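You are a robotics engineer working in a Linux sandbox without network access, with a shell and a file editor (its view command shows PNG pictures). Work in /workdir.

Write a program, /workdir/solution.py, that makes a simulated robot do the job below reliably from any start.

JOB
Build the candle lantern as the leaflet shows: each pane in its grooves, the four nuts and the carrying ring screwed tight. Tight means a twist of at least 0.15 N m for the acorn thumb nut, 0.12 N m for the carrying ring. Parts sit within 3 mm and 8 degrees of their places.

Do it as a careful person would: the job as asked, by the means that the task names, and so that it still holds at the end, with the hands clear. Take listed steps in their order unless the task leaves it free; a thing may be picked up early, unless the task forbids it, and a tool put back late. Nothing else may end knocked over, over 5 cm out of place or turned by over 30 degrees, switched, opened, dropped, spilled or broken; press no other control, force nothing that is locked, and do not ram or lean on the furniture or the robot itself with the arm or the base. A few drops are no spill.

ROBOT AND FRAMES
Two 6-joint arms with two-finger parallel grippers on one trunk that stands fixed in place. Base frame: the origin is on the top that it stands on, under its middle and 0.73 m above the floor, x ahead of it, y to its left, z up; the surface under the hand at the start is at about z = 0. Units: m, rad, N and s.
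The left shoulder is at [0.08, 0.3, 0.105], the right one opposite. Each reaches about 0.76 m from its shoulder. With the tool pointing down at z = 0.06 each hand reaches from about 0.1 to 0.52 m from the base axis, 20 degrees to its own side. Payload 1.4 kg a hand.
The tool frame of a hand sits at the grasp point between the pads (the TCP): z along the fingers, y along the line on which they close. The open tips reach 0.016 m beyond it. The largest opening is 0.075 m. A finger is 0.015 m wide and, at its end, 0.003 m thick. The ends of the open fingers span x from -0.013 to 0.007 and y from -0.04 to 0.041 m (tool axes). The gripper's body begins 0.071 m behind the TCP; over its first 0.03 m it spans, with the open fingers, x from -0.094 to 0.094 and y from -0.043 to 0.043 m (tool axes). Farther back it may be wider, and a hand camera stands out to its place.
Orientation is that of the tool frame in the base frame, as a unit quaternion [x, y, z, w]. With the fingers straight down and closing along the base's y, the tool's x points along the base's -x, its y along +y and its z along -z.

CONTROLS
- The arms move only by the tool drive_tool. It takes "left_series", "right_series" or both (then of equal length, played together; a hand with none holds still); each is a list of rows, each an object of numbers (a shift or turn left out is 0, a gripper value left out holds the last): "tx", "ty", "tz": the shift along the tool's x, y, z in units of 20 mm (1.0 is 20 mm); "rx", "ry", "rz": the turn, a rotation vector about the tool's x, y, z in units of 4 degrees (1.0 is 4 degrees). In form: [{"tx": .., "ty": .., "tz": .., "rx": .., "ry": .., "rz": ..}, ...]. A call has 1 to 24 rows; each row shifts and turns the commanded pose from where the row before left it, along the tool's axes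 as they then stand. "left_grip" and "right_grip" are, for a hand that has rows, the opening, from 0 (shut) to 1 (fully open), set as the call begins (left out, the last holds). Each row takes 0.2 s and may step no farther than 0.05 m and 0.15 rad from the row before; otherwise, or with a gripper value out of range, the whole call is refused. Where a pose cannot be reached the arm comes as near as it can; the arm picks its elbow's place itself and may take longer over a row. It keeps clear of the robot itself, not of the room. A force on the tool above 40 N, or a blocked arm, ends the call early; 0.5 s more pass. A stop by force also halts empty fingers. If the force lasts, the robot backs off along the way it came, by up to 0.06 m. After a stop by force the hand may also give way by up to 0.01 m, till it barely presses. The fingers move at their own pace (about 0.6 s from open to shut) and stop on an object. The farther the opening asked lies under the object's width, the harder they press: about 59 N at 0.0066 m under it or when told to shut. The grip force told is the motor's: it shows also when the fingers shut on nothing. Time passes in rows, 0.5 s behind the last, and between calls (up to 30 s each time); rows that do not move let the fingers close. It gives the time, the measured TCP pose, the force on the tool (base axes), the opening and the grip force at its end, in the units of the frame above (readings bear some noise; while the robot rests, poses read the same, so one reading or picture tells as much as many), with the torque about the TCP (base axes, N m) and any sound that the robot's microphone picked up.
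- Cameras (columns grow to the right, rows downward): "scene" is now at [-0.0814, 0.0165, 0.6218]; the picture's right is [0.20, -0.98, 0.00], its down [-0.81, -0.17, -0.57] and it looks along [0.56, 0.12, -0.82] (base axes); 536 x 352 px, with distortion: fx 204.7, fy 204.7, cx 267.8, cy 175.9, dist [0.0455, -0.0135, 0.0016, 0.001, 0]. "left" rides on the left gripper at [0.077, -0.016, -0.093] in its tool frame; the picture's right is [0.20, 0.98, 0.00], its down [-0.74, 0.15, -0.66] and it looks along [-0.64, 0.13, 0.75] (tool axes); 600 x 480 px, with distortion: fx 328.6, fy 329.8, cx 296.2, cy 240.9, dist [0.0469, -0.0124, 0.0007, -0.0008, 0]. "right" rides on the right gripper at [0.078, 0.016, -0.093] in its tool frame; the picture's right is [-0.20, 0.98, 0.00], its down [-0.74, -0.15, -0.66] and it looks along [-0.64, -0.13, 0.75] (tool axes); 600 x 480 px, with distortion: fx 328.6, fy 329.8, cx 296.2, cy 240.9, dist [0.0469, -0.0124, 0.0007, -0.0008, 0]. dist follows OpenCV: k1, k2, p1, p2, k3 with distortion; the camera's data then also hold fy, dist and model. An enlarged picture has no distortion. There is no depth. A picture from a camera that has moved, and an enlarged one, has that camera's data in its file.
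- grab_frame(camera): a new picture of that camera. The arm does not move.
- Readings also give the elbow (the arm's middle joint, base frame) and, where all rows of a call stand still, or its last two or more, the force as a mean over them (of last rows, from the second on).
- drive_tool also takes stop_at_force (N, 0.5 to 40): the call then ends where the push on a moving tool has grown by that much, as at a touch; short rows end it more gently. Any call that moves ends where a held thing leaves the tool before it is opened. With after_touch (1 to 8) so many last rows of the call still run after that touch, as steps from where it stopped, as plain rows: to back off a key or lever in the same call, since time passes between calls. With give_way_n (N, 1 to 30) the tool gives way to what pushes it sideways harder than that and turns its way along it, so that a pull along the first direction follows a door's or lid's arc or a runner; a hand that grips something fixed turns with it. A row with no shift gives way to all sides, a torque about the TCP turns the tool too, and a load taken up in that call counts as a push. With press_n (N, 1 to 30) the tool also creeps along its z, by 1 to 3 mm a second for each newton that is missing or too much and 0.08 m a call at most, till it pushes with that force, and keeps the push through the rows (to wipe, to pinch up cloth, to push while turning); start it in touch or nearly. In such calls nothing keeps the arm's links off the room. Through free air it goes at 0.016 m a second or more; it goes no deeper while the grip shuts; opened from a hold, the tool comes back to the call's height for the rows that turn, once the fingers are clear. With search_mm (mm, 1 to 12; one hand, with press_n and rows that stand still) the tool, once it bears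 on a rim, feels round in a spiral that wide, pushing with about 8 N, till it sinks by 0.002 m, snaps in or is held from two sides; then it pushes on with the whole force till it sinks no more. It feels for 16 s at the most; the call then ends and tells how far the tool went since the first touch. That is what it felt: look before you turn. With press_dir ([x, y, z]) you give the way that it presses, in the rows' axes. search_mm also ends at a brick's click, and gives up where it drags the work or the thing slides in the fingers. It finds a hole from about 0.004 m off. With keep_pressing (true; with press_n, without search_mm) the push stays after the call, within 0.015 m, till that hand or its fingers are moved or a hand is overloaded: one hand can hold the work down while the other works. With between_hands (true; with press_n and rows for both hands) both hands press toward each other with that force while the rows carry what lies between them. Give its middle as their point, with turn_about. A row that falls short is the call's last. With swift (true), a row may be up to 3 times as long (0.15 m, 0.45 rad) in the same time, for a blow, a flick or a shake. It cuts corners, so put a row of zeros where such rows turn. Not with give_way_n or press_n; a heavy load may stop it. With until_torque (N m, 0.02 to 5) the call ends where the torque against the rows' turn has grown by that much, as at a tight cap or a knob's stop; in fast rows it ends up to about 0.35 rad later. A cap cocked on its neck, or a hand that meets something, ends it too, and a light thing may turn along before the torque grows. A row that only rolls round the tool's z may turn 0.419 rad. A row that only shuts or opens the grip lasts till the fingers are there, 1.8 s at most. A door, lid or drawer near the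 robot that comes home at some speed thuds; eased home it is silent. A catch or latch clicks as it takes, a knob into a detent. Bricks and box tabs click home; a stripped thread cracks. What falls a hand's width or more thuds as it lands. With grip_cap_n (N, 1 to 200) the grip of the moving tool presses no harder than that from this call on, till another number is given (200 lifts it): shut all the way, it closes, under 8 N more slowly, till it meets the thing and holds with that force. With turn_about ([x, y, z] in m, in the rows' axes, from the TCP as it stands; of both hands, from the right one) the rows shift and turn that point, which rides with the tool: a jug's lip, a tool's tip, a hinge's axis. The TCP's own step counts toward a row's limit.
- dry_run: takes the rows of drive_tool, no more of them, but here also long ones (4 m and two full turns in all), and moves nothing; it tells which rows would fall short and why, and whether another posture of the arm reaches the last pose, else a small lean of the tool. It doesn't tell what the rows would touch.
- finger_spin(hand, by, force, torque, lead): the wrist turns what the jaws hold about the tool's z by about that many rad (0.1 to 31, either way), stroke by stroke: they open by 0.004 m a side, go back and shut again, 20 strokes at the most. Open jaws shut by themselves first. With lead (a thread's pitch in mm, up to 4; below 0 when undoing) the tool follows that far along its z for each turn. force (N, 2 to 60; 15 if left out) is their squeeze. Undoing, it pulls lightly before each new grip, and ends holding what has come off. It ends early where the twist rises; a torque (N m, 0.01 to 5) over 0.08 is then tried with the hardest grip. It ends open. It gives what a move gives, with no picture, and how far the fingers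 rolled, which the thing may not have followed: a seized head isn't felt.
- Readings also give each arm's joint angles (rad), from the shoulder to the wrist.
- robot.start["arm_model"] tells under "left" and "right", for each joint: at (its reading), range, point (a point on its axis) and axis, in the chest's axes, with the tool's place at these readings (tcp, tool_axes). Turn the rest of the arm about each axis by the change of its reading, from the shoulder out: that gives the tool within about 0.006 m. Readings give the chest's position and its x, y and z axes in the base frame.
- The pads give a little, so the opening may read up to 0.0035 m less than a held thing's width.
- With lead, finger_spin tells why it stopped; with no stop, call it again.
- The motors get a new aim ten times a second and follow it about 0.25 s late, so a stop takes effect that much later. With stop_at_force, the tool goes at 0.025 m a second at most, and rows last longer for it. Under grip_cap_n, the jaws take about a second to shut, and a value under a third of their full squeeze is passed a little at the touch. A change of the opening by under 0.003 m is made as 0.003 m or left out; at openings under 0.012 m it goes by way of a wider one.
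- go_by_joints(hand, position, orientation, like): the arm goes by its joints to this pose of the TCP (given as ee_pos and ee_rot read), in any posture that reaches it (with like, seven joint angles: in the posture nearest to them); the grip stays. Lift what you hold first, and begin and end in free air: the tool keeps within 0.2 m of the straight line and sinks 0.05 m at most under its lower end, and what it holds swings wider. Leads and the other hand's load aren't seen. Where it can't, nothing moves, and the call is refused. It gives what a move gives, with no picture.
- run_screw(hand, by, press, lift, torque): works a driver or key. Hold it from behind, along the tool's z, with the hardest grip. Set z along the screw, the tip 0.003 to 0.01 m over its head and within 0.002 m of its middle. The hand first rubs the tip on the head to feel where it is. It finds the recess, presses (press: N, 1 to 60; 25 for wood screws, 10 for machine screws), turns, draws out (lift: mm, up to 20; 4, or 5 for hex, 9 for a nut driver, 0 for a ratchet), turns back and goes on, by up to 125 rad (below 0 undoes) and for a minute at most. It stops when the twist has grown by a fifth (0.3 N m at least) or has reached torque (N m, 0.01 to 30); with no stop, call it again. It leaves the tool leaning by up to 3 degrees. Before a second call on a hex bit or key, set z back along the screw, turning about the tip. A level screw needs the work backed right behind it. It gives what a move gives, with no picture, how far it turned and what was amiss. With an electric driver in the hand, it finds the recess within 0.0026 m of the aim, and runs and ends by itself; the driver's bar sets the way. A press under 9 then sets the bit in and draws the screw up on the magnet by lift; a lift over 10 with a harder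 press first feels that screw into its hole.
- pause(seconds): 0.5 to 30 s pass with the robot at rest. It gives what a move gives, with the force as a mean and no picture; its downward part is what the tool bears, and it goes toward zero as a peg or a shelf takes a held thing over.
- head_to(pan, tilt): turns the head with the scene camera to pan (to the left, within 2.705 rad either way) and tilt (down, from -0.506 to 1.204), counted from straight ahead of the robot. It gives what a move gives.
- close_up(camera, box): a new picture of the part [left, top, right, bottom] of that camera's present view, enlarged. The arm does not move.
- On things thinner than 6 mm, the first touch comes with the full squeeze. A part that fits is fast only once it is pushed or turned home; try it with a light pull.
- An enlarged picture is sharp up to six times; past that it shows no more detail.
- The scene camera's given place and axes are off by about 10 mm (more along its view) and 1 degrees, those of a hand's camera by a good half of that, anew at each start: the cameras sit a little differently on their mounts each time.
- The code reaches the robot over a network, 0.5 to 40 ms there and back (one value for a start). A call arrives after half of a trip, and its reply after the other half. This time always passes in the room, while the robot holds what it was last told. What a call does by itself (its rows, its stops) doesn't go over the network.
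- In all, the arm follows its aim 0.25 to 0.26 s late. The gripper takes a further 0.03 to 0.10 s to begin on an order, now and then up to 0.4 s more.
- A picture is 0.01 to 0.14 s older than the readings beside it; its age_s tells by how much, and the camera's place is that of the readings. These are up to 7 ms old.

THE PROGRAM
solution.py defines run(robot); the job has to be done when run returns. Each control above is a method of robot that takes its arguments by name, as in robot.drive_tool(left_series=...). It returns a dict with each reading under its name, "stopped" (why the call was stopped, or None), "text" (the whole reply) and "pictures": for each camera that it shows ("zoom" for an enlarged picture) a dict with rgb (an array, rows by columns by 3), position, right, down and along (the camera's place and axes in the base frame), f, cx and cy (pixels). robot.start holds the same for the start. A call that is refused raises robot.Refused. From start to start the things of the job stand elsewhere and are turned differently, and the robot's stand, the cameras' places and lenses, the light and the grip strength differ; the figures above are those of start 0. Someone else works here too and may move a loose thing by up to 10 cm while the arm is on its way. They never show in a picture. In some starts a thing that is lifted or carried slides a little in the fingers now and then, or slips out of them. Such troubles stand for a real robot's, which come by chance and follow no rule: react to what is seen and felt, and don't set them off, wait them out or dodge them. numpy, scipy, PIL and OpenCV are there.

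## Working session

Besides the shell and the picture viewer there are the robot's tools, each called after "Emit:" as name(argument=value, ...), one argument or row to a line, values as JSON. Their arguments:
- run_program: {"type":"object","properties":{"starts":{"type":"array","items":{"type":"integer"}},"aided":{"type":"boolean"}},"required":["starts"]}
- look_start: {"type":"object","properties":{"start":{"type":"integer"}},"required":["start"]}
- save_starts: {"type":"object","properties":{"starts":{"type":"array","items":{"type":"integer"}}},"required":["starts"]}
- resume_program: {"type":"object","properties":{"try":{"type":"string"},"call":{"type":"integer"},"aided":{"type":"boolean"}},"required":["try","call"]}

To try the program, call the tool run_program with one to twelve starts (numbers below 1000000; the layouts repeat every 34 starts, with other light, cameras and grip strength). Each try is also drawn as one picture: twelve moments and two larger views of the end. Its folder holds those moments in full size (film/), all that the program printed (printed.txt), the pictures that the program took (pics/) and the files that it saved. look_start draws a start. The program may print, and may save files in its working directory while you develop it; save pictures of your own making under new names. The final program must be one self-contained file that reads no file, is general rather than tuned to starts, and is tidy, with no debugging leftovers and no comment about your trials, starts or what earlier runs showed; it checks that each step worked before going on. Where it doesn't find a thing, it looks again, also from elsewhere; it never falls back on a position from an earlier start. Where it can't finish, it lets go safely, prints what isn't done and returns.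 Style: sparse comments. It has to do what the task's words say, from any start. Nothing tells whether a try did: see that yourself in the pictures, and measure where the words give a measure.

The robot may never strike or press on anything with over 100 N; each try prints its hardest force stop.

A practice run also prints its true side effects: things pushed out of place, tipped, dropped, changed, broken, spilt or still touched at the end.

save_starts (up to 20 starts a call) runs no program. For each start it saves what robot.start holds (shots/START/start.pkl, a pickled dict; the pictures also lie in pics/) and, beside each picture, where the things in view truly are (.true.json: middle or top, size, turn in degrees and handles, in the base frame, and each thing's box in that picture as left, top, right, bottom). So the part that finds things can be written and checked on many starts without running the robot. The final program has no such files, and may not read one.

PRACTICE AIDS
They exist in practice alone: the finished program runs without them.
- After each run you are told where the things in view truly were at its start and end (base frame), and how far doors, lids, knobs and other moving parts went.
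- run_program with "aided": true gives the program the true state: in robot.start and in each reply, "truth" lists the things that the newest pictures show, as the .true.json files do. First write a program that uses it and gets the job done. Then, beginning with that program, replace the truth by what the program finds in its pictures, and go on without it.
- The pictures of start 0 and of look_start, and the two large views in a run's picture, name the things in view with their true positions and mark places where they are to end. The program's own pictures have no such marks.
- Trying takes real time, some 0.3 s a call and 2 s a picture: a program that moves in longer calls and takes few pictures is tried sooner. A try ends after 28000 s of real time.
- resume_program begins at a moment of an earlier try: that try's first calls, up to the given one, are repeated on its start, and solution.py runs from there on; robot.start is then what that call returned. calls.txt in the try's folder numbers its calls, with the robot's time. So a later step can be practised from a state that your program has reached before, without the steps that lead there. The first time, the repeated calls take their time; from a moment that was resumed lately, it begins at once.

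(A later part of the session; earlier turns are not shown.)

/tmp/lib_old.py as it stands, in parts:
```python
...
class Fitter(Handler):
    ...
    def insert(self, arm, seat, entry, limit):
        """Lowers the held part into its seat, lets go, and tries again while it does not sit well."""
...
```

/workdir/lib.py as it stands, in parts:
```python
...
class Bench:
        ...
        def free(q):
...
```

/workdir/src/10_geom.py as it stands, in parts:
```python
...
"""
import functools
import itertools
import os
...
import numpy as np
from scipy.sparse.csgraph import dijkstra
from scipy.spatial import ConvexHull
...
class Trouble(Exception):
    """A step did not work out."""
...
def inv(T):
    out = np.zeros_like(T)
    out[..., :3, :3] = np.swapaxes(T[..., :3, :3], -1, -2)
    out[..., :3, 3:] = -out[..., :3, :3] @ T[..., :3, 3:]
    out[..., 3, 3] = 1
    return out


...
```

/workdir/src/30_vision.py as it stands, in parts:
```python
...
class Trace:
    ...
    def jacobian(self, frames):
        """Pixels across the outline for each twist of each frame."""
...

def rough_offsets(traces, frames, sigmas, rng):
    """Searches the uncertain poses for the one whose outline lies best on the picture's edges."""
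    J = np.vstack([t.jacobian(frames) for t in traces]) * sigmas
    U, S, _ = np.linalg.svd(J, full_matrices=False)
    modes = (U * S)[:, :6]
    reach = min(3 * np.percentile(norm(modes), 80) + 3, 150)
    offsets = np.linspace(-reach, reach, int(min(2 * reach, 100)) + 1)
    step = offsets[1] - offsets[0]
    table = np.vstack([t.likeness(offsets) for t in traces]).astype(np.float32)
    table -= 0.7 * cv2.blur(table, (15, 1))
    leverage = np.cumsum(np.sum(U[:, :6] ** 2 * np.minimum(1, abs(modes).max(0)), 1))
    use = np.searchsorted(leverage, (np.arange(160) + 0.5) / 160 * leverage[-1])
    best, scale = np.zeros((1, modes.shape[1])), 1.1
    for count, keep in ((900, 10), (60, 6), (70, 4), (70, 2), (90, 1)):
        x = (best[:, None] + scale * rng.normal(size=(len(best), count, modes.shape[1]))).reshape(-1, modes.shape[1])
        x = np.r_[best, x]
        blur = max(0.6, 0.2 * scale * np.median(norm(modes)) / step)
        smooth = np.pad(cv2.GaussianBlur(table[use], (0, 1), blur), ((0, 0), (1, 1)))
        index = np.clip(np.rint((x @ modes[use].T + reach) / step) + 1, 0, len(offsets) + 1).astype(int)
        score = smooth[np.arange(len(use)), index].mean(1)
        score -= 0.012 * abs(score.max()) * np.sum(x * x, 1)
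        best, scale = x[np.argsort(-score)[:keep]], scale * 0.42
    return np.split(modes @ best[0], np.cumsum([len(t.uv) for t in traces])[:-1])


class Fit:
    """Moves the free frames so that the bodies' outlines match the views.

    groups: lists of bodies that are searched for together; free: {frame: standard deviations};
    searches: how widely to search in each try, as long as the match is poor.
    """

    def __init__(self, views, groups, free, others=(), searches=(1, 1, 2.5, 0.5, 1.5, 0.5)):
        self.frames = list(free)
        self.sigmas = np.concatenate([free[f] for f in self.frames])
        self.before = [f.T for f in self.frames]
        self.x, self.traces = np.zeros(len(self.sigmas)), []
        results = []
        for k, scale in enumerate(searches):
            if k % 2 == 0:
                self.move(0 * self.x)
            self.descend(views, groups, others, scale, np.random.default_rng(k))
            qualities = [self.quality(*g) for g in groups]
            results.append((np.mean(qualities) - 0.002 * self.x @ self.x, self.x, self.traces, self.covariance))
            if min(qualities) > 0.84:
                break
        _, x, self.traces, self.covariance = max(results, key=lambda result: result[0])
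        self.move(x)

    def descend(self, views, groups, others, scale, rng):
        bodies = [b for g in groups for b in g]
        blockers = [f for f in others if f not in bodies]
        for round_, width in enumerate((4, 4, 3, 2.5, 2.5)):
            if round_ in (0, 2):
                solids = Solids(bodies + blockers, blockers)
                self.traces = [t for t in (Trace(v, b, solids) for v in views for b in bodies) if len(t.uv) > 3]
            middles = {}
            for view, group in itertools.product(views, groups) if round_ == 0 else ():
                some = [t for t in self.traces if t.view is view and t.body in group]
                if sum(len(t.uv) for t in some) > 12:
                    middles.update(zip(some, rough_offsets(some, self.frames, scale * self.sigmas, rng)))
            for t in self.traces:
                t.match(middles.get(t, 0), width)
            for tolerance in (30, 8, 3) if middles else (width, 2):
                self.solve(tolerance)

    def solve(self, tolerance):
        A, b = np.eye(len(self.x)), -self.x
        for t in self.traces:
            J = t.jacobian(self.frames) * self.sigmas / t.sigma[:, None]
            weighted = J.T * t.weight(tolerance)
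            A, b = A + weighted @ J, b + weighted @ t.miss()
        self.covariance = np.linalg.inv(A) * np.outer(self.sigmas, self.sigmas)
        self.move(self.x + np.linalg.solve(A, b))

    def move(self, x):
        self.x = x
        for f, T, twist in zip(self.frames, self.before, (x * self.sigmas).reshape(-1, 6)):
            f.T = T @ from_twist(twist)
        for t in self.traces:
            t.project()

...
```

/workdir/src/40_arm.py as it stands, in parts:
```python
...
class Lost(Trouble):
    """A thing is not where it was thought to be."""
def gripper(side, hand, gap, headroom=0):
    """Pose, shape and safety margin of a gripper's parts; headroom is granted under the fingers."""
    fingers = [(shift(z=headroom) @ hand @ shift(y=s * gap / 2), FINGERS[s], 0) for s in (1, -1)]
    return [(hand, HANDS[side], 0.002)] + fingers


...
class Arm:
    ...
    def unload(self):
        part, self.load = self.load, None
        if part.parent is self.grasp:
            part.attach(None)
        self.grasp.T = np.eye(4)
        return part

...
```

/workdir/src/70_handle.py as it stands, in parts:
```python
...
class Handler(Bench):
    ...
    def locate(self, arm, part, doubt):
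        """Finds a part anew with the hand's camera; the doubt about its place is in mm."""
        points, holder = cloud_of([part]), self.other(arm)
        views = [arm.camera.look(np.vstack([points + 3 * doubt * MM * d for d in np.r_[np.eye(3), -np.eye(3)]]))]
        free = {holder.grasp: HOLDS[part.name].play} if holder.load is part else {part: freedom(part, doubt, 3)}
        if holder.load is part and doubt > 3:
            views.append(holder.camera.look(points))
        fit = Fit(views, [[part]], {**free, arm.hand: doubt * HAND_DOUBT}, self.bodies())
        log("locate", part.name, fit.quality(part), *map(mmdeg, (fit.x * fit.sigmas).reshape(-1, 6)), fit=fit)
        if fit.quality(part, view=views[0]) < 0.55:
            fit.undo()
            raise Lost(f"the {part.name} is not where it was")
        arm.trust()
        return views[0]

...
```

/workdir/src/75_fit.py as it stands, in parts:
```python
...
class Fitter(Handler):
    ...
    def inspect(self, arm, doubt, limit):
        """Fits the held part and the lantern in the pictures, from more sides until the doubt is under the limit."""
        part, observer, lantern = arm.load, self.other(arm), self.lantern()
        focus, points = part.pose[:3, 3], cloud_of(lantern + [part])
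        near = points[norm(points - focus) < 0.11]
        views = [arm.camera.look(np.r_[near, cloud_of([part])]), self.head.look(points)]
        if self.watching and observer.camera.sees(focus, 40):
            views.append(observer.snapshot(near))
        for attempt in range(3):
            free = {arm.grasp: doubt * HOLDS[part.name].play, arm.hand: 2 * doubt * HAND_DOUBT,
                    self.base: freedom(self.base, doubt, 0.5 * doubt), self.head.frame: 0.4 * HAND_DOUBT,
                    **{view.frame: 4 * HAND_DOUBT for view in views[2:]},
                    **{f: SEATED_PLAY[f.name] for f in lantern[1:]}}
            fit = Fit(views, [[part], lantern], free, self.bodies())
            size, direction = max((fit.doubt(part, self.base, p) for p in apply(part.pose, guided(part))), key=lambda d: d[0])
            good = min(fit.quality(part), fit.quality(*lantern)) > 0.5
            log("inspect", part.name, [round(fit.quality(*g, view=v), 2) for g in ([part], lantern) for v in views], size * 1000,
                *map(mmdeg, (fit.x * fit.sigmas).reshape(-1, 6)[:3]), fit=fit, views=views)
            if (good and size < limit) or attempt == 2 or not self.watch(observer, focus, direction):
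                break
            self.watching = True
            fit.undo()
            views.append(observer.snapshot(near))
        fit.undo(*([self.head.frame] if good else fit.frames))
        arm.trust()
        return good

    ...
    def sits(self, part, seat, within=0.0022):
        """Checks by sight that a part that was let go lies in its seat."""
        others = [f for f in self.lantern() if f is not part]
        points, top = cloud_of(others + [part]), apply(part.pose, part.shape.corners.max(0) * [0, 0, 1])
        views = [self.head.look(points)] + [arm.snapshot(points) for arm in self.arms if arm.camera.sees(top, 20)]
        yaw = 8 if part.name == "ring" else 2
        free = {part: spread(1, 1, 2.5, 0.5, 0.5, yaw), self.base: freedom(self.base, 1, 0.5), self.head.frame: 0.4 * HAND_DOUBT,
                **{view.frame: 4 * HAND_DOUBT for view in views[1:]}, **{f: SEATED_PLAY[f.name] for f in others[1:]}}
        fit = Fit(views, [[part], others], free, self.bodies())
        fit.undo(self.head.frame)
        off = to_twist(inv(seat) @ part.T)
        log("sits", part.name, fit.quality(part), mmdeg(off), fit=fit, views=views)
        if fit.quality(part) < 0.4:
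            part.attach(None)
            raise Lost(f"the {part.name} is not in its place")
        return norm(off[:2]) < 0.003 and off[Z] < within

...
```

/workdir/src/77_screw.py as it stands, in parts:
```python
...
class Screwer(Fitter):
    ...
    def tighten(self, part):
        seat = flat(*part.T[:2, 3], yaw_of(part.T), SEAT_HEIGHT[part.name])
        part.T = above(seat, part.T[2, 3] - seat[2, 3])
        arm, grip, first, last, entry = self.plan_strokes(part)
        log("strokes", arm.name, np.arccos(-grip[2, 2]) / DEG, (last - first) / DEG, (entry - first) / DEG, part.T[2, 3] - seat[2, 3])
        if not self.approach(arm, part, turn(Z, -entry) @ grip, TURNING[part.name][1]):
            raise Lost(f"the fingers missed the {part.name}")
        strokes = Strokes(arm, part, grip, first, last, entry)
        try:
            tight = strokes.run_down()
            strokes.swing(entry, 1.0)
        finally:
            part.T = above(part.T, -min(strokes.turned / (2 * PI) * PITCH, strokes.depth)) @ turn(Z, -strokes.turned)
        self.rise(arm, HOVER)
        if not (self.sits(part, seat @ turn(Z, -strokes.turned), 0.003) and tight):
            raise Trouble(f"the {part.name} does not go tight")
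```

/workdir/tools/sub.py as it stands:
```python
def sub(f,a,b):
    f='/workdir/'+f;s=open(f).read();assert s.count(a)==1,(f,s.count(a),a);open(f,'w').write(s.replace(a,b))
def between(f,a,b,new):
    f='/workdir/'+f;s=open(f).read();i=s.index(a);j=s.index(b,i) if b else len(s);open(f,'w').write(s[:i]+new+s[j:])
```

```bash
cd /workdir && cat src/40_arm.py dev/fake.py tools/fake.sh
```

```text
# -------------------------------------------------------------------- arms

OPEN = 0.075
ROW_KEYS, ROW_UNITS = ("tx", "ty", "tz", "rx", "ry", "rz"), spread(20, 20, 20, 4, 4, 4)
# Standard deviations of joint offsets, joint give under weight, the shoulder's place and the camera's mount.
ARM_ERRORS = np.r_[DEG * np.array([0.7, 0.7, 0.7, 2.5, 2.5, 2.5]),
                   0, 0.002, 0.003, 0.012, 0.02, 0, spread(5, 5, 3, 0.6, 0.6, 0.6), spread(3.5, 3.5, 7, 0.5, 0.5, 0.5)]
REACH = np.array([1, 1, 0.6, 0.08, 0.08, 0.04])
HEAD_ERRORS = spread(6, 6, 12, 0.8, 0.8, 0.8)
MASSES = (1, 0.9, (0, 0, 0.13)), (2, 0.9, (-0.05, 0, 0.13)), (3, 0.75, (0, 0, 0.07)), (5, 0.7, (0, 0, 0.07))


class Lost(Trouble):
    """A thing is not where it was thought to be."""


def gripper(side, hand, gap, headroom=0):
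    """Pose, shape and safety margin of a gripper's parts; headroom is granted under the fingers."""
    fingers = [(shift(z=headroom) @ hand @ shift(y=s * gap / 2), FINGERS[s], 0) for s in (1, -1)]
    return [(hand, HANDS[side], 0.002)] + fingers


class Camera:
    def __init__(self, robot, name, frame):
        self.robot, self.name, self.frame = robot, name, frame
        self.whole = View(robot.start["pictures"][name], frame)
        self.told = self.whole.told

    def sees(self, points, border=3):
        local = apply(inv(self.frame.pose), points)
        return (local[..., 2] > 0.03) & self.whole.inside(self.whole.pixel(local), border)

    def take(self, box=None):
        if box is None:
            picture = self.robot.grab_frame(camera=self.name)["pictures"][self.name]
        else:
            picture = self.robot.close_up(camera=self.name, box=[int(b) for b in box])["pictures"]["zoom"]
        view = View(picture, self.frame)
        self.told = view.told
        return view

    def look(self, points=None):
        """A picture, enlarged as far as these points allow."""
        seen = () if points is None else points[self.sees(points, -20)]
        if len(seen) < 2:
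            return self.take()
        uv, size = self.whole.project(seen), self.whole.size
        share = max(((np.ptp(uv, axis=0) * 1.1 + 16) / size).max(), 1 / 6)
        if share > 0.8:
            return self.take()
        corner = np.clip((uv.min(0) + uv.max(0) - share * size) / 2, 0, size * (1 - share))
        return self.take(np.r_[corner, corner + share * size])


class Arm:
    """One arm. Poses are true ones as far as known; joint angles are those of the motors."""

    def __init__(self, robot, name, side):
        self.robot, self.name, self.side = robot, name, side
        self.errors = np.zeros(len(ARM_ERRORS))
        self.hand = Frame(name + " hand", shape=HANDS[side])
        self.fingers = [Frame("finger", parent=self.hand, shape=FINGERS[s]) for s in (1, -1)]
        self.links = [Frame("link", shape=shape) for shape in ARM_LINKS.values()]
        self.pedestal = Frame("pedestal", SHOULDER[side], shape=PEDESTAL)
        self.bodies = [self.hand, *self.fingers, *self.links]
        self.grasp = Frame("grasp", parent=self.hand)
        self.camera = Camera(robot, name, Frame(name + " camera", parent=self.hand))
        self.load, self.held_gap = None, 0
        self.fix = np.eye(4)
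        self.read(robot.start)
        self.mount = inv(chain(side, self.q)[-1]) @ self.camera.told
        self.camera.frame.T = self.mount
        self.aim, self.lag = self.q, np.zeros(6)

    def bend(self, q, errors):
        frames, torque = chain(self.side, q), np.zeros(np.shape(q))
        for link, mass, centre in MASSES:
            point = frames[link][..., :3, :3] @ centre + frames[link][..., :3, 3]
            for k in range(1, link + 1):
                lever, axis = point - frames[k][..., :3, 3], frames[k][..., :3, JOINT_AXES[k]]
                torque[..., k] += 9.8 * mass * (lever[..., 0] * axis[..., 1] - lever[..., 1] * axis[..., 0])
        return errors[..., :6] + errors[..., 6:12] * torque

    def seat(self, errors):
        return SHOULDER[self.side] @ from_twist(errors[..., 12:18]) @ inv(SHOULDER[self.side])

    def frames(self, q, errors=None):
        errors = self.errors if errors is None else errors
        seat = self.seat(errors)
        return [seat @ T for T in chain(self.side, q + self.bend(q, errors))]

    def joints(self, poses):
        true = joints_for(self.side, inv(self.seat(self.errors)) @ poses)
        return true - self.bend(true - self.errors[:6], self.errors)

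    def update(self, q):
        self.q = q
        frames = self.frames(q)
        self.hand.T = self.fix @ frames[-1]
        for link, k in zip(self.links, ARM_LINKS):
            link.T = frames[k]

    def read(self, reply):
        pose = shift(*reply[self.name + "_ee_pos"])
        pose[:3, :3] = Rotation.from_quat(reply[self.name + "_ee_rot"]).as_matrix()
        self.update(joints_for(self.side, pose))
        self.gap = reply[self.name + "_finger_gap"]
        self.squeeze = reply[self.name + "_finger_force"]
        self.force = np.array(reply[self.name + "_ft_force"])
        self.torque = np.array(reply[self.name + "_ft_torque"])
        for finger, side in zip(self.fingers, (1, -1)):
            finger.T = shift(y=side * self.gap / 2)

    def snapshot(self, points):
        """A view that stays where it was taken when the arm moves on."""
        view = self.camera.look(points)
        view.frame = Frame("eye", self.camera.frame.pose)
        return view

    def trust(self):
        """Keeps what a fit found for the hand's pose, until the arm travels on."""
        self.fix = self.hand.T @ inv(self.frames(self.q)[-1])

    def unload(self):
        part, self.load = self.load, None
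        if part.parent is self.grasp:
            part.attach(None)
        self.grasp.T = np.eye(4)
        return part

    def send(self, path, gap=None, **options):
        """Plays one row for each set of joint angles; tells whether the call was stopped."""
        for first in range(0, len(path), 24):
            part = path[first:first + 24]
            pose, rows = chain(self.side, self.aim)[-1], []
            for goal in chain(self.side, np.array(part))[-1]:
                step = to_twist(inv(pose) @ goal).round(4)  # the controller's resolution
                rows.append(dict(zip(ROW_KEYS, (step / ROW_UNITS).tolist())))
                pose = pose @ from_twist(step)
            options[self.name + "_series"] = rows
            if gap is not None:
                options[self.name + "_grip"] = float(np.clip(gap / OPEN, 0, 1))
            reply = self.robot.drive_tool(**options)
            self.read(reply)
            stopped = reply["stopped"] or ("out of reach" in reply["text"] and "out of reach")
            self.aim = self.q if stopped else joints_for(self.side, pose)
            if self.load and (self.gap < self.held_gap - 0.0025 or self.squeeze < 0.5):
                raise Lost(f"the {self.unload().name} slipped out of the fingers")
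            if reply["stopped"] and not options.keys() & {"stop_at_force", "until_torque"}:
                raise Trouble(f"the {self.name} arm was {reply['stopped']}")
            if stopped:
                return stopped
        return None

    def play(self, path, pace=1.0, **options):
        """Follows a dense joint path with a soft start and end."""
        path = np.r_[[self.aim], path]
        poses = chain(self.side, path)[-1]
        steps = to_twist(inv(poses[:-1]) @ poses[1:])
        length = np.max([norm(steps[:, :3]) / 0.045, norm(steps[:, 3:]) / 0.135, abs(np.diff(path, axis=0)).max(1) / 0.2], 0)
        length = np.r_[0, np.cumsum(length / pace + 1e-9)]
        count = int(length[-1] + min(1.5, 2 * length[-1])) + 1
        share = np.minimum(1, (np.minimum(np.arange(count), np.arange(count)[::-1]) + 1) / 2.6)
        while share.max() / share.sum() * length[-1] > 1:
            share = np.insert(share, len(share) // 2, 1)
        at = np.cumsum(share) / share.sum() * length[-1]
        return self.send(np.column_stack([np.interp(at, length, column) for column in path.T]), **options)

    def follow(self, poses, pace=0.3, **options):
        return self.play(self.joints(inv(self.fix) @ poses) + self.lag, pace, **options)

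    @property
    def commanded(self):
        return self.fix @ self.frames(self.aim - self.lag)[-1]

    def glide(self, goal, pace=0.3, **options):
        """Moves the tool straight to the goal."""
        return self.follow(between(self.commanded, goal, np.linspace(0, 1, 21)[1:]), pace, **options)

    def settle(self, goal, within=0.0008, tries=3, tips=None):
        """Goes to the goal through free air and makes up for friction and sag; tips are points in the tool's frame."""
        if norm(to_twist(inv(goal) @ self.commanded) * REACH) > within / 2:
            self.glide(goal)
        for attempt in range(tries):
            miss = norm(to_twist(inv(goal) @ self.hand.pose) * REACH)
            log("settle", self.name, mmdeg(to_twist(inv(goal) @ self.hand.pose)), self.lag * 1000)
            if tips is not None:
                miss = max(miss / 3, norm((apply(goal, tips) - apply(self.hand.pose, tips))[:, :2]).max())
            if miss < within:
                break
            self.lag += (0.9 if miss > 0.002 else 0.55) * (self.aim - self.q - self.lag)
            self.follow(goal[None], 1.0)

    def grip(self, gap, force=200, rows=2):
        self.send(np.tile(self.aim, (rows, 1)), gap, grip_cap_n=force)

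    def clearance(self, q, points, gap=None, load=None, headroom=0):
        """How far the arm keeps from the points, the table and itself; load is a shape and its pose in the hand."""
        frames = self.frames(q)
        ends = gripper(self.side, frames[-1], self.gap if gap is None else gap, headroom)
        if load is not None:
            ends.append((frames[-1] @ load[1], load[0], 0))
        with_pedestal = np.r_[points, apply(self.pedestal.pose, FENCE.cloud)]
        room = [shape.nearest(frames[k], points) - 0.008 for k, shape in ARM_LINKS.items()]
        room = [np.min(room, 0) * FAR / (FAR - 0.008)]
        for T, shape, margin in ends:
            corners = apply(T, shape.corners)
            room += [shape.nearest(T, with_pedestal) - margin, corners[..., 2].min(1) - margin,
                     ARM_LINKS[1].distance(apply(inv(frames[1]), corners)).min(1) * 1.2 - 0.005]
        room += [apply(frames[k], ARM_LINKS[k].corners)[..., 2].min(1) - 0.02 for k in (2, 3)]
        return np.min(room, 0)


class Calibration:
    """Finds the errors of the arms and of the scene camera from sightings of things that stand on the table."""

    def __init__(self, arms, head, targets):
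        self.arms, self.head, self.targets = arms, head, targets
        self.sightings, self.mounts = [], []
        self.head_error = np.zeros(6)

    @staticmethod
    def weight(information, floor):
        return np.linalg.cholesky(np.linalg.inv(np.linalg.inv(information + np.eye(6)) + np.diag(floor ** 2))).T

    def add_mount(self, arm, information):
        self.mounts.append((arm, arm.camera.frame.T, self.weight(information, spread(0.2, 0.2, 0.5, 0.1, 0.1, 0.1))))

    def add(self, arm, target, information):
        """Notes where a camera (the scene's without an arm) was fitted to be, relative to a target."""
        camera = arm.camera if arm else self.head
        self.sightings.append((arm, arm.q if arm else None, self.targets.index(target), inv(target.pose) @ camera.frame.pose,
                               self.weight(information, spread(0.4, 0.4, 0.5, 0.08, 0.08, 0.08))))

    def split(self, x):
        n = len(ARM_ERRORS)
        return {arm: x[..., k * n:k * n + n] for k, arm in enumerate(self.arms)}, x[..., 2 * n:2 * n + 6], x[..., 2 * n + 6:]

    def misses(self, x):
        errors, head, places = self.split(x)
        targets = flat(places[:, 0::3], places[:, 1::3], places[:, 2::3])
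        out = []
        for owner in (*self.arms, None):
            some = [s for s in self.sightings if s[0] is owner]
            if not some:
                continue
            _, q, place, seen, weight = map(np.array, zip(*some))
            if owner:
                e = errors[owner]
                camera = owner.frames(q, e[:, None])[-1] @ (owner.mount @ from_twist(e[:, 18:]))[:, None]
            else:
                camera = (self.head.told @ from_twist(head))[:, None]
            out.append((weight @ to_twist(inv(targets[:, place] @ seen) @ camera)[..., None])[..., 0])
        for arm, seen, weight in self.mounts:
            out.append((to_twist(inv(seen) @ arm.mount @ from_twist(errors[arm][:, 18:])) @ weight.T)[:, None])
        return np.concatenate(out, 1)

    def solve(self):
        places = np.ravel([(*f.T[:2, 3], yaw_of(f.T)) for f in self.targets])
        sigma = np.r_[ARM_ERRORS, ARM_ERRORS, HEAD_ERRORS, np.tile([0.05, 0.05, 0.3], len(self.targets))]
        x = np.concatenate([arm.errors for arm in self.arms] + [self.head_error, places])
        mean = np.r_[np.zeros(len(x) - len(places)), places]
        for tolerance in (100, 20, 5, 4):
            misses = self.misses(x + np.r_[np.zeros((1, len(x))), np.diag(sigma * 1e-3)])
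            trust = 1 / np.sqrt(1 + np.sum(misses[0] ** 2, 1, keepdims=True) / tolerance ** 2)
            J = ((misses[1:] - misses[0]) * trust * 1e3).reshape(len(x), -1)
            gradient = J @ (misses[0] * trust).ravel() + (x - mean) / np.maximum(sigma, 1e-9)
            x = x - sigma * np.linalg.solve(J @ J.T + np.eye(len(x)), gradient)
        errors, self.head_error, places = self.split(x)
        for target, place in zip(self.targets, places.reshape(-1, 3)):
            target.T = flat(*place)
        self.head.frame.T = self.head.told @ from_twist(self.head_error)
        for arm in self.arms:
            arm.errors, arm.fix = errors[arm], np.eye(4)
            arm.camera.frame.T = arm.mount @ from_twist(arm.errors[18:])
            arm.update(arm.q)
        return norm(misses[0])
"""Kinematic dry run of the whole program with perfect sight."""
from lay import *
import lib,time,sys,os,traceback
VERB=os.environ.get('V');OUT=[]
def log(*a,**k):
    if a[0]=='TROUBLE' and sum('!!' in o for o in OUT)>1:raise SystemError(a[1])
    if VERB and a[0] not in('settle','miss','peck','stroke','slot','gripped','at grip'):print(*[round(float(x),2) if isinstance(x,(float,np.floating)) else x for x in a])
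    if a[0]=='plan':OUT.append('%s%s%.1f'%(a[1][:2],a[3][0].upper(),a[2]))
    if a[0]=='passes':OUT[-1]+='>%.1f'%a[1]
    if a[0]=='relocate':OUT.append('(mv %s %.1f)'%(a[1],a[2]))
    if a[0]=='drag':OUT.append('(drag %d,%d)'%(1000*norm(a[1]-B[0].base.T[:2,3]),wrap(a[2]*DEG-yaw_of(B[0].base.T))/DEG))
    if a[0]=='site':OUT.append('site%.2f'%a[1])
    if a[0]=='strokes':OUT.append('s%d'%a[3])
    if a[0]=='TROUBLE':OUT.append('!!'+str(a[1]))
lib.log=log;lib.mmdeg=lambda x:np.r_[x[:3]*1000,x[3:]/DEG];B=[None]
class Robot:
    def __init__(s,n):s.start=pickle.load(open(f'/workdir/shots/{n}/start.pkl','rb'));s.t=0;s.turned={}
def send(arm,path,gap=None,**o):
    b=B[0];b.robot.t+=.5+.2*len(path);arm.aim=np.array(path[-1]);arm.update(arm.aim)
    if slack(arm.side,np.array(path)).min()<-.02:OUT.append('!!slack%.2f'%slack(arm.side,np.array(path)).min())
    if len(path)>1 and norm(path[0]-path[-1])>1e-6:
        P=cloud_of(b.other(arm).bodies+[b.mast]);c=arm.clearance(np.array(path),P).min()
        near=apply(arm.hand.pose,[0,0,.005]);P=cloud_of([f for f in b.things if f is not arm.load]);fr=arm.frames(np.array(path))
        c2=min(HANDS[arm.side].nearest(fr[-1],P).min(),*[sh.nearest(fr[k],P).min() for k,sh in ARM_LINKS.items()])
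        st=[f.name for f in traceback.extract_stack()]
        if (c<-.001 or c2<.002) and 'drag' not in st:OUT.append('<%s %s>'%('.'.join(st[-5:-2]),limits(b,arm,np.array(path),arm.gap,[],0,True)))
    if gap is not None:
        if gap==0:
            p=apply(arm.hand.pose,[0,0,.005]);f=min(b.things,key=lambda f:norm(cloud_of([f])-p).min()-.02*(f.name in('ring','nut','socket','candle')))
            gap=.0055 if f.name=='base' else float(np.min(HOLDS[f.name].width)) if f.name in HOLDS else 0
        arm.gap=gap;arm.squeeze=10
        for finger,side in zip(arm.fingers,(1,-1)):finger.T=shift(y=side*gap/2)
Arm.send=send
_sw=Strokes.swing
def swing(s,angle,pace,press=0,**o):
    if o and s.turned>2*PI*1.8:s.turned=2*PI*6;return 'stop'
    return _sw(s,angle,pace,press,**o)
Strokes.swing=swing
def inspect(b,arm,doubt,limit):
    if not b.watching and limit<.0005:b.watching=b.watch(b.other(arm),arm.load.pose[:3,3],np.cross([0,0,1],unit(arm.hand.pose[:3,1])))
    return True
def grooves(b,post):
    m=apply(post.pose,post.shape.core);b.watch(b.left if m[Y]>0 else b.right,m,post.pose[:3,Z],.7);post.T=post.T@FOUR_WAYS[b.rng.integers(4)];post.shape=SHAPES['grooved post']
Builder.locate=lambda *a:None;Builder.inspect=inspect;Builder.sits=lambda *a:True;Builder.find_grooves=grooves
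Builder.survey=lambda b:[b.park(a) for a in b.arms]
def limits(b,arm,q,gap,ignore,headroom=.008,other=False):
    frames=arm.frames(q);R={}
    for name,points in [(f.name,cloud_of([f])) for f in b.things+[b.mast]+b.other(arm).bodies*other if f not in ignore and f is not arm.load]+[('fence',apply(a.pedestal.pose,FENCE.cloud)) for a in b.arms]:
        for k,shape in ARM_LINKS.items():
            if name!='fence':R['L%d-'%k+name]=min(R.get('L%d-'%k+name,1),((shape.nearest(frames[k],points)-.008)*FAR/(FAR-.008)).min())
        for n,(T,shape,m) in zip('hff',gripper(arm.side,frames[-1],gap,headroom)):R[n+'-'+name]=min(R.get(n+'-'+name,1),(shape.nearest(T,points)-m).min())
    for n,(T,shape,m) in zip('hff',gripper(arm.side,frames[-1],gap,headroom)):
        c=apply(T,shape.corners);R[n+'-table']=c[...,2].min()-m;R[n+'-self']=ARM_LINKS[1].distance(apply(inv(frames[1]),c)).min()
    return ' '.join('%s%+d'%(k,round(v*1000)) for k,v in R.items() if v<.007)
def why(b,part,poses,top=HOVER,turns=STILL):
    W=tool_ways(part.name,poses,top,turns);W=W[downward(W)]
    for arm in b.arms:
        q=arm.joints(W);c=comfort(arm.side,q);e=b.ease(arm,W,HOLDS[part.name].gap,[part]);ks=np.flatnonzero(c>.2);ks=ks[np.argsort(-e[ks])]
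        print('   ',arm.name,len(ks),*['| e%.2f c%.2f t%d h%d %s'%(e[k],c[k],np.arccos(-W[k,0,2,2])/DEG,np.arctan2(W[k,0,1,2],W[k,0,0,2])/DEG,limits(b,arm,q[k],HOLDS[part.name].gap,[part])) for k in ks[np.unique(np.int32(np.array([0,.1,.5])*len(ks)))[:len(ks)]]])
_f=Builder.fetch
def fetch(b,part,seats,top,turns=STILL):
    try:return _f(b,part,seats,top,turns)
    except Trouble as t:
        if os.environ.get('W') and 'no arm' in str(t):
            print(t,'part',part.pose[:2,3].round(2),round(yaw_of(part.pose)/DEG),'base',b.base.T[:2,3].round(2),round(yaw_of(b.base.T)/DEG),'seat',(b.base.pose@seats[0])[:2,3].round(2))
            why(b,part,part.pose@HOLDS[part.name].symmetry);why(b,part,b.base.pose@seats,top,turns);raise SystemError
        raise
Builder.fetch=fetch
_r=Bench.route
def route(b,arm,goal,gap):
    p=_r(b,arm,goal,gap)
    if p is None and os.environ.get('W'):print('NO ROUTE',OUT[-1],arm.name,arm.q.round(2),goal.round(2),limits(b,arm,arm.q[None],gap,[],0,True),'/',limits(b,arm,goal[None],gap,[],0,True),arm.frames(goal)[-1][:3,2:].T.round(2).ravel())
    return p
Bench.route=route
def world(d,spin=0):
    v,th,D=load(d);b=B[0]=Builder(Robot(d.split('start')[-1]))
    for a in b.arms:a.update(b.parking(a));a.aim=a.q
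    b.base=[t for t in th if t.name=='base'][0];F=Finder(v,[])
    th=[t for t in th if t.name not in('ring','pane')];F.known+=th
    b.things=th+F.find_leaflet()+F.find_rack(SLOTS)+F.find('ring',1);b.base.T=b.base.T@turn(Z,spin*DEG);OUT.clear()
    return b
if __name__=='__main__':
  for d in PANOS:
    n=d.split('start')[-1]
    if n not in sys.argv[1:]:continue
    b=world(d,float(os.environ.get('SPIN',0)));t0=time.process_time();before=draw(b.things,n)
    import signal;signal.signal(signal.SIGALRM,lambda *a:1/0);signal.alarm(int(os.environ.get('T',100)))
    try:b.build()
    except SystemError:pass
    except Exception:OUT.append(traceback.format_exc()[-int(os.environ.get('TB',160)):])
    print(n,' '.join(OUT),'sim %ds cpu %ds'%(b.robot.t,time.process_time()-t0),flush=True)
#!/bin/bash
# fake.sh starts... : kinematic dry runs on two CPUs
cd /workdir; a=();b=();i=0; for s in "$@"; do if ((i%2)); then a+=($s); else b+=($s); fi; i=$((i+1)); done
(timeout 570 python3 dev/fake.py ${a[@]} > /tmp/f1.txt 2>&1 & timeout 570 python3 dev/fake.py ${b[@]} > /tmp/f2.txt 2>&1; wait); cat /tmp/f1.txt /tmp/f2.txt | cut -c1-${CUT:-700}
```

```bash
cd /workdir && mkdir -p bak/041 && cp src/*.py bak/041/ && cat tools/sub.py && cat > /tmp/e1.py <<'EOF'
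import sys; sys.path.insert(0, "/workdir/tools")
from sub import *
# --- Fit takes matrices too
f = "src/30_vision.py"
sub(f, "def rough_offsets(traces, frames, sigmas, rng):", "def rough_offsets(traces, frames, scales, rng):")
sub(f, "for t in traces]) * sigmas", "for t in traces]) @ scales")
sub(f, "free: {frame: standard deviations};", "free: {frame: its standard deviations or twists};")
sub(f, "self.sigmas = np.concatenate([free[f] for f in self.frames])", "self.scales = block_diag(*(s if s.ndim > 1 else np.diag(s) for s in free.values()))")
sub(f, "np.zeros(len(self.sigmas)), []", "np.zeros(len(self.scales)), []")
sub(f, "scale * self.sigmas, rng", "scale * self.scales, rng")
sub(f, "t.jacobian(self.frames) * self.sigmas / t.sigma", "t.jacobian(self.frames) @ self.scales / t.sigma")
sub(f, "np.linalg.inv(A) * np.outer(self.sigmas, self.sigmas)", "self.scales @ np.linalg.inv(A) @ self.scales.T")
sub(f, "(x * self.sigmas).reshape(-1, 6)", "(self.scales @ x).reshape(-1, 6)")
sub("src/10_geom.py", "from scipy.sparse.csgraph", "from scipy.linalg import block_diag\nfrom scipy.sparse.csgraph")
sub("src/10_geom.py", "import functools\n", "import contextlib\nimport functools\n")
sub("src/70_handle.py", "(fit.x * fit.sigmas)", "(fit.scales @ fit.x)")
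sub("src/75_fit.py", "(fit.x * fit.sigmas)", "(fit.scales @ fit.x)")

# --- Lost carries its part
between("src/40_arm.py", "class Lost(Trouble):", "def gripper(", '''class Lost(Trouble):
    """A part is not where it was thought to be."""

    def __init__(self, part, how="is not where it was"):
        super().__init__(f"the {part.name} {how}")
        self.part = part


''')
sub("src/40_arm.py", 'Lost(f"the {self.unload().name} slipped out of the fingers")', 'Lost(self.unload(), "slipped out of the fingers")')
sub("src/70_handle.py", 'Lost(f"the {part.name} is not where it was")', 'Lost(part)')
sub("src/70_handle.py", 'Lost(f"the fingers missed the {part.name}")', 'Lost(part, "was missed by the fingers")')
sub("src/75_fit.py", 'Lost(f"the {part.name} is not in its place")', 'Lost(part, "is not in its seat")')
sub("src/77_screw.py", 'Lost(f"the fingers missed the {part.name}")', 'Trouble(f"the fingers missed the {part.name}")')
EOF
python3 /tmp/e1.py; grep -n "sigmas\|Lost(" src/*.py dev/fake.py dev/log.py
```

```text
def sub(f,a,b):
    f='/workdir/'+f;s=open(f).read();assert s.count(a)==1,(f,s.count(a),a);open(f,'w').write(s.replace(a,b))
def between(f,a,b,new):
    f='/workdir/'+f;s=open(f).read();i=s.index(a);j=s.index(b,i) if b else len(s);open(f,'w').write(s[:i]+new+s[j:])
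src/30_vision.py:167:        """Finds the nearest strong edge within width sigmas of the middle."""
src/40_arm.py:13:class Lost(Trouble):
src/40_arm.py:152:                raise Lost(self.unload(), "slipped out of the fingers")
src/70_handle.py:134:            raise Lost(part)
src/70_handle.py:163:            raise Lost(part, "was missed by the fingers")
src/75_fit.py:158:            raise Lost(part, "is not in its seat")
src/80_job.py:19:            raise Lost(f"no {name} is to be seen")
```

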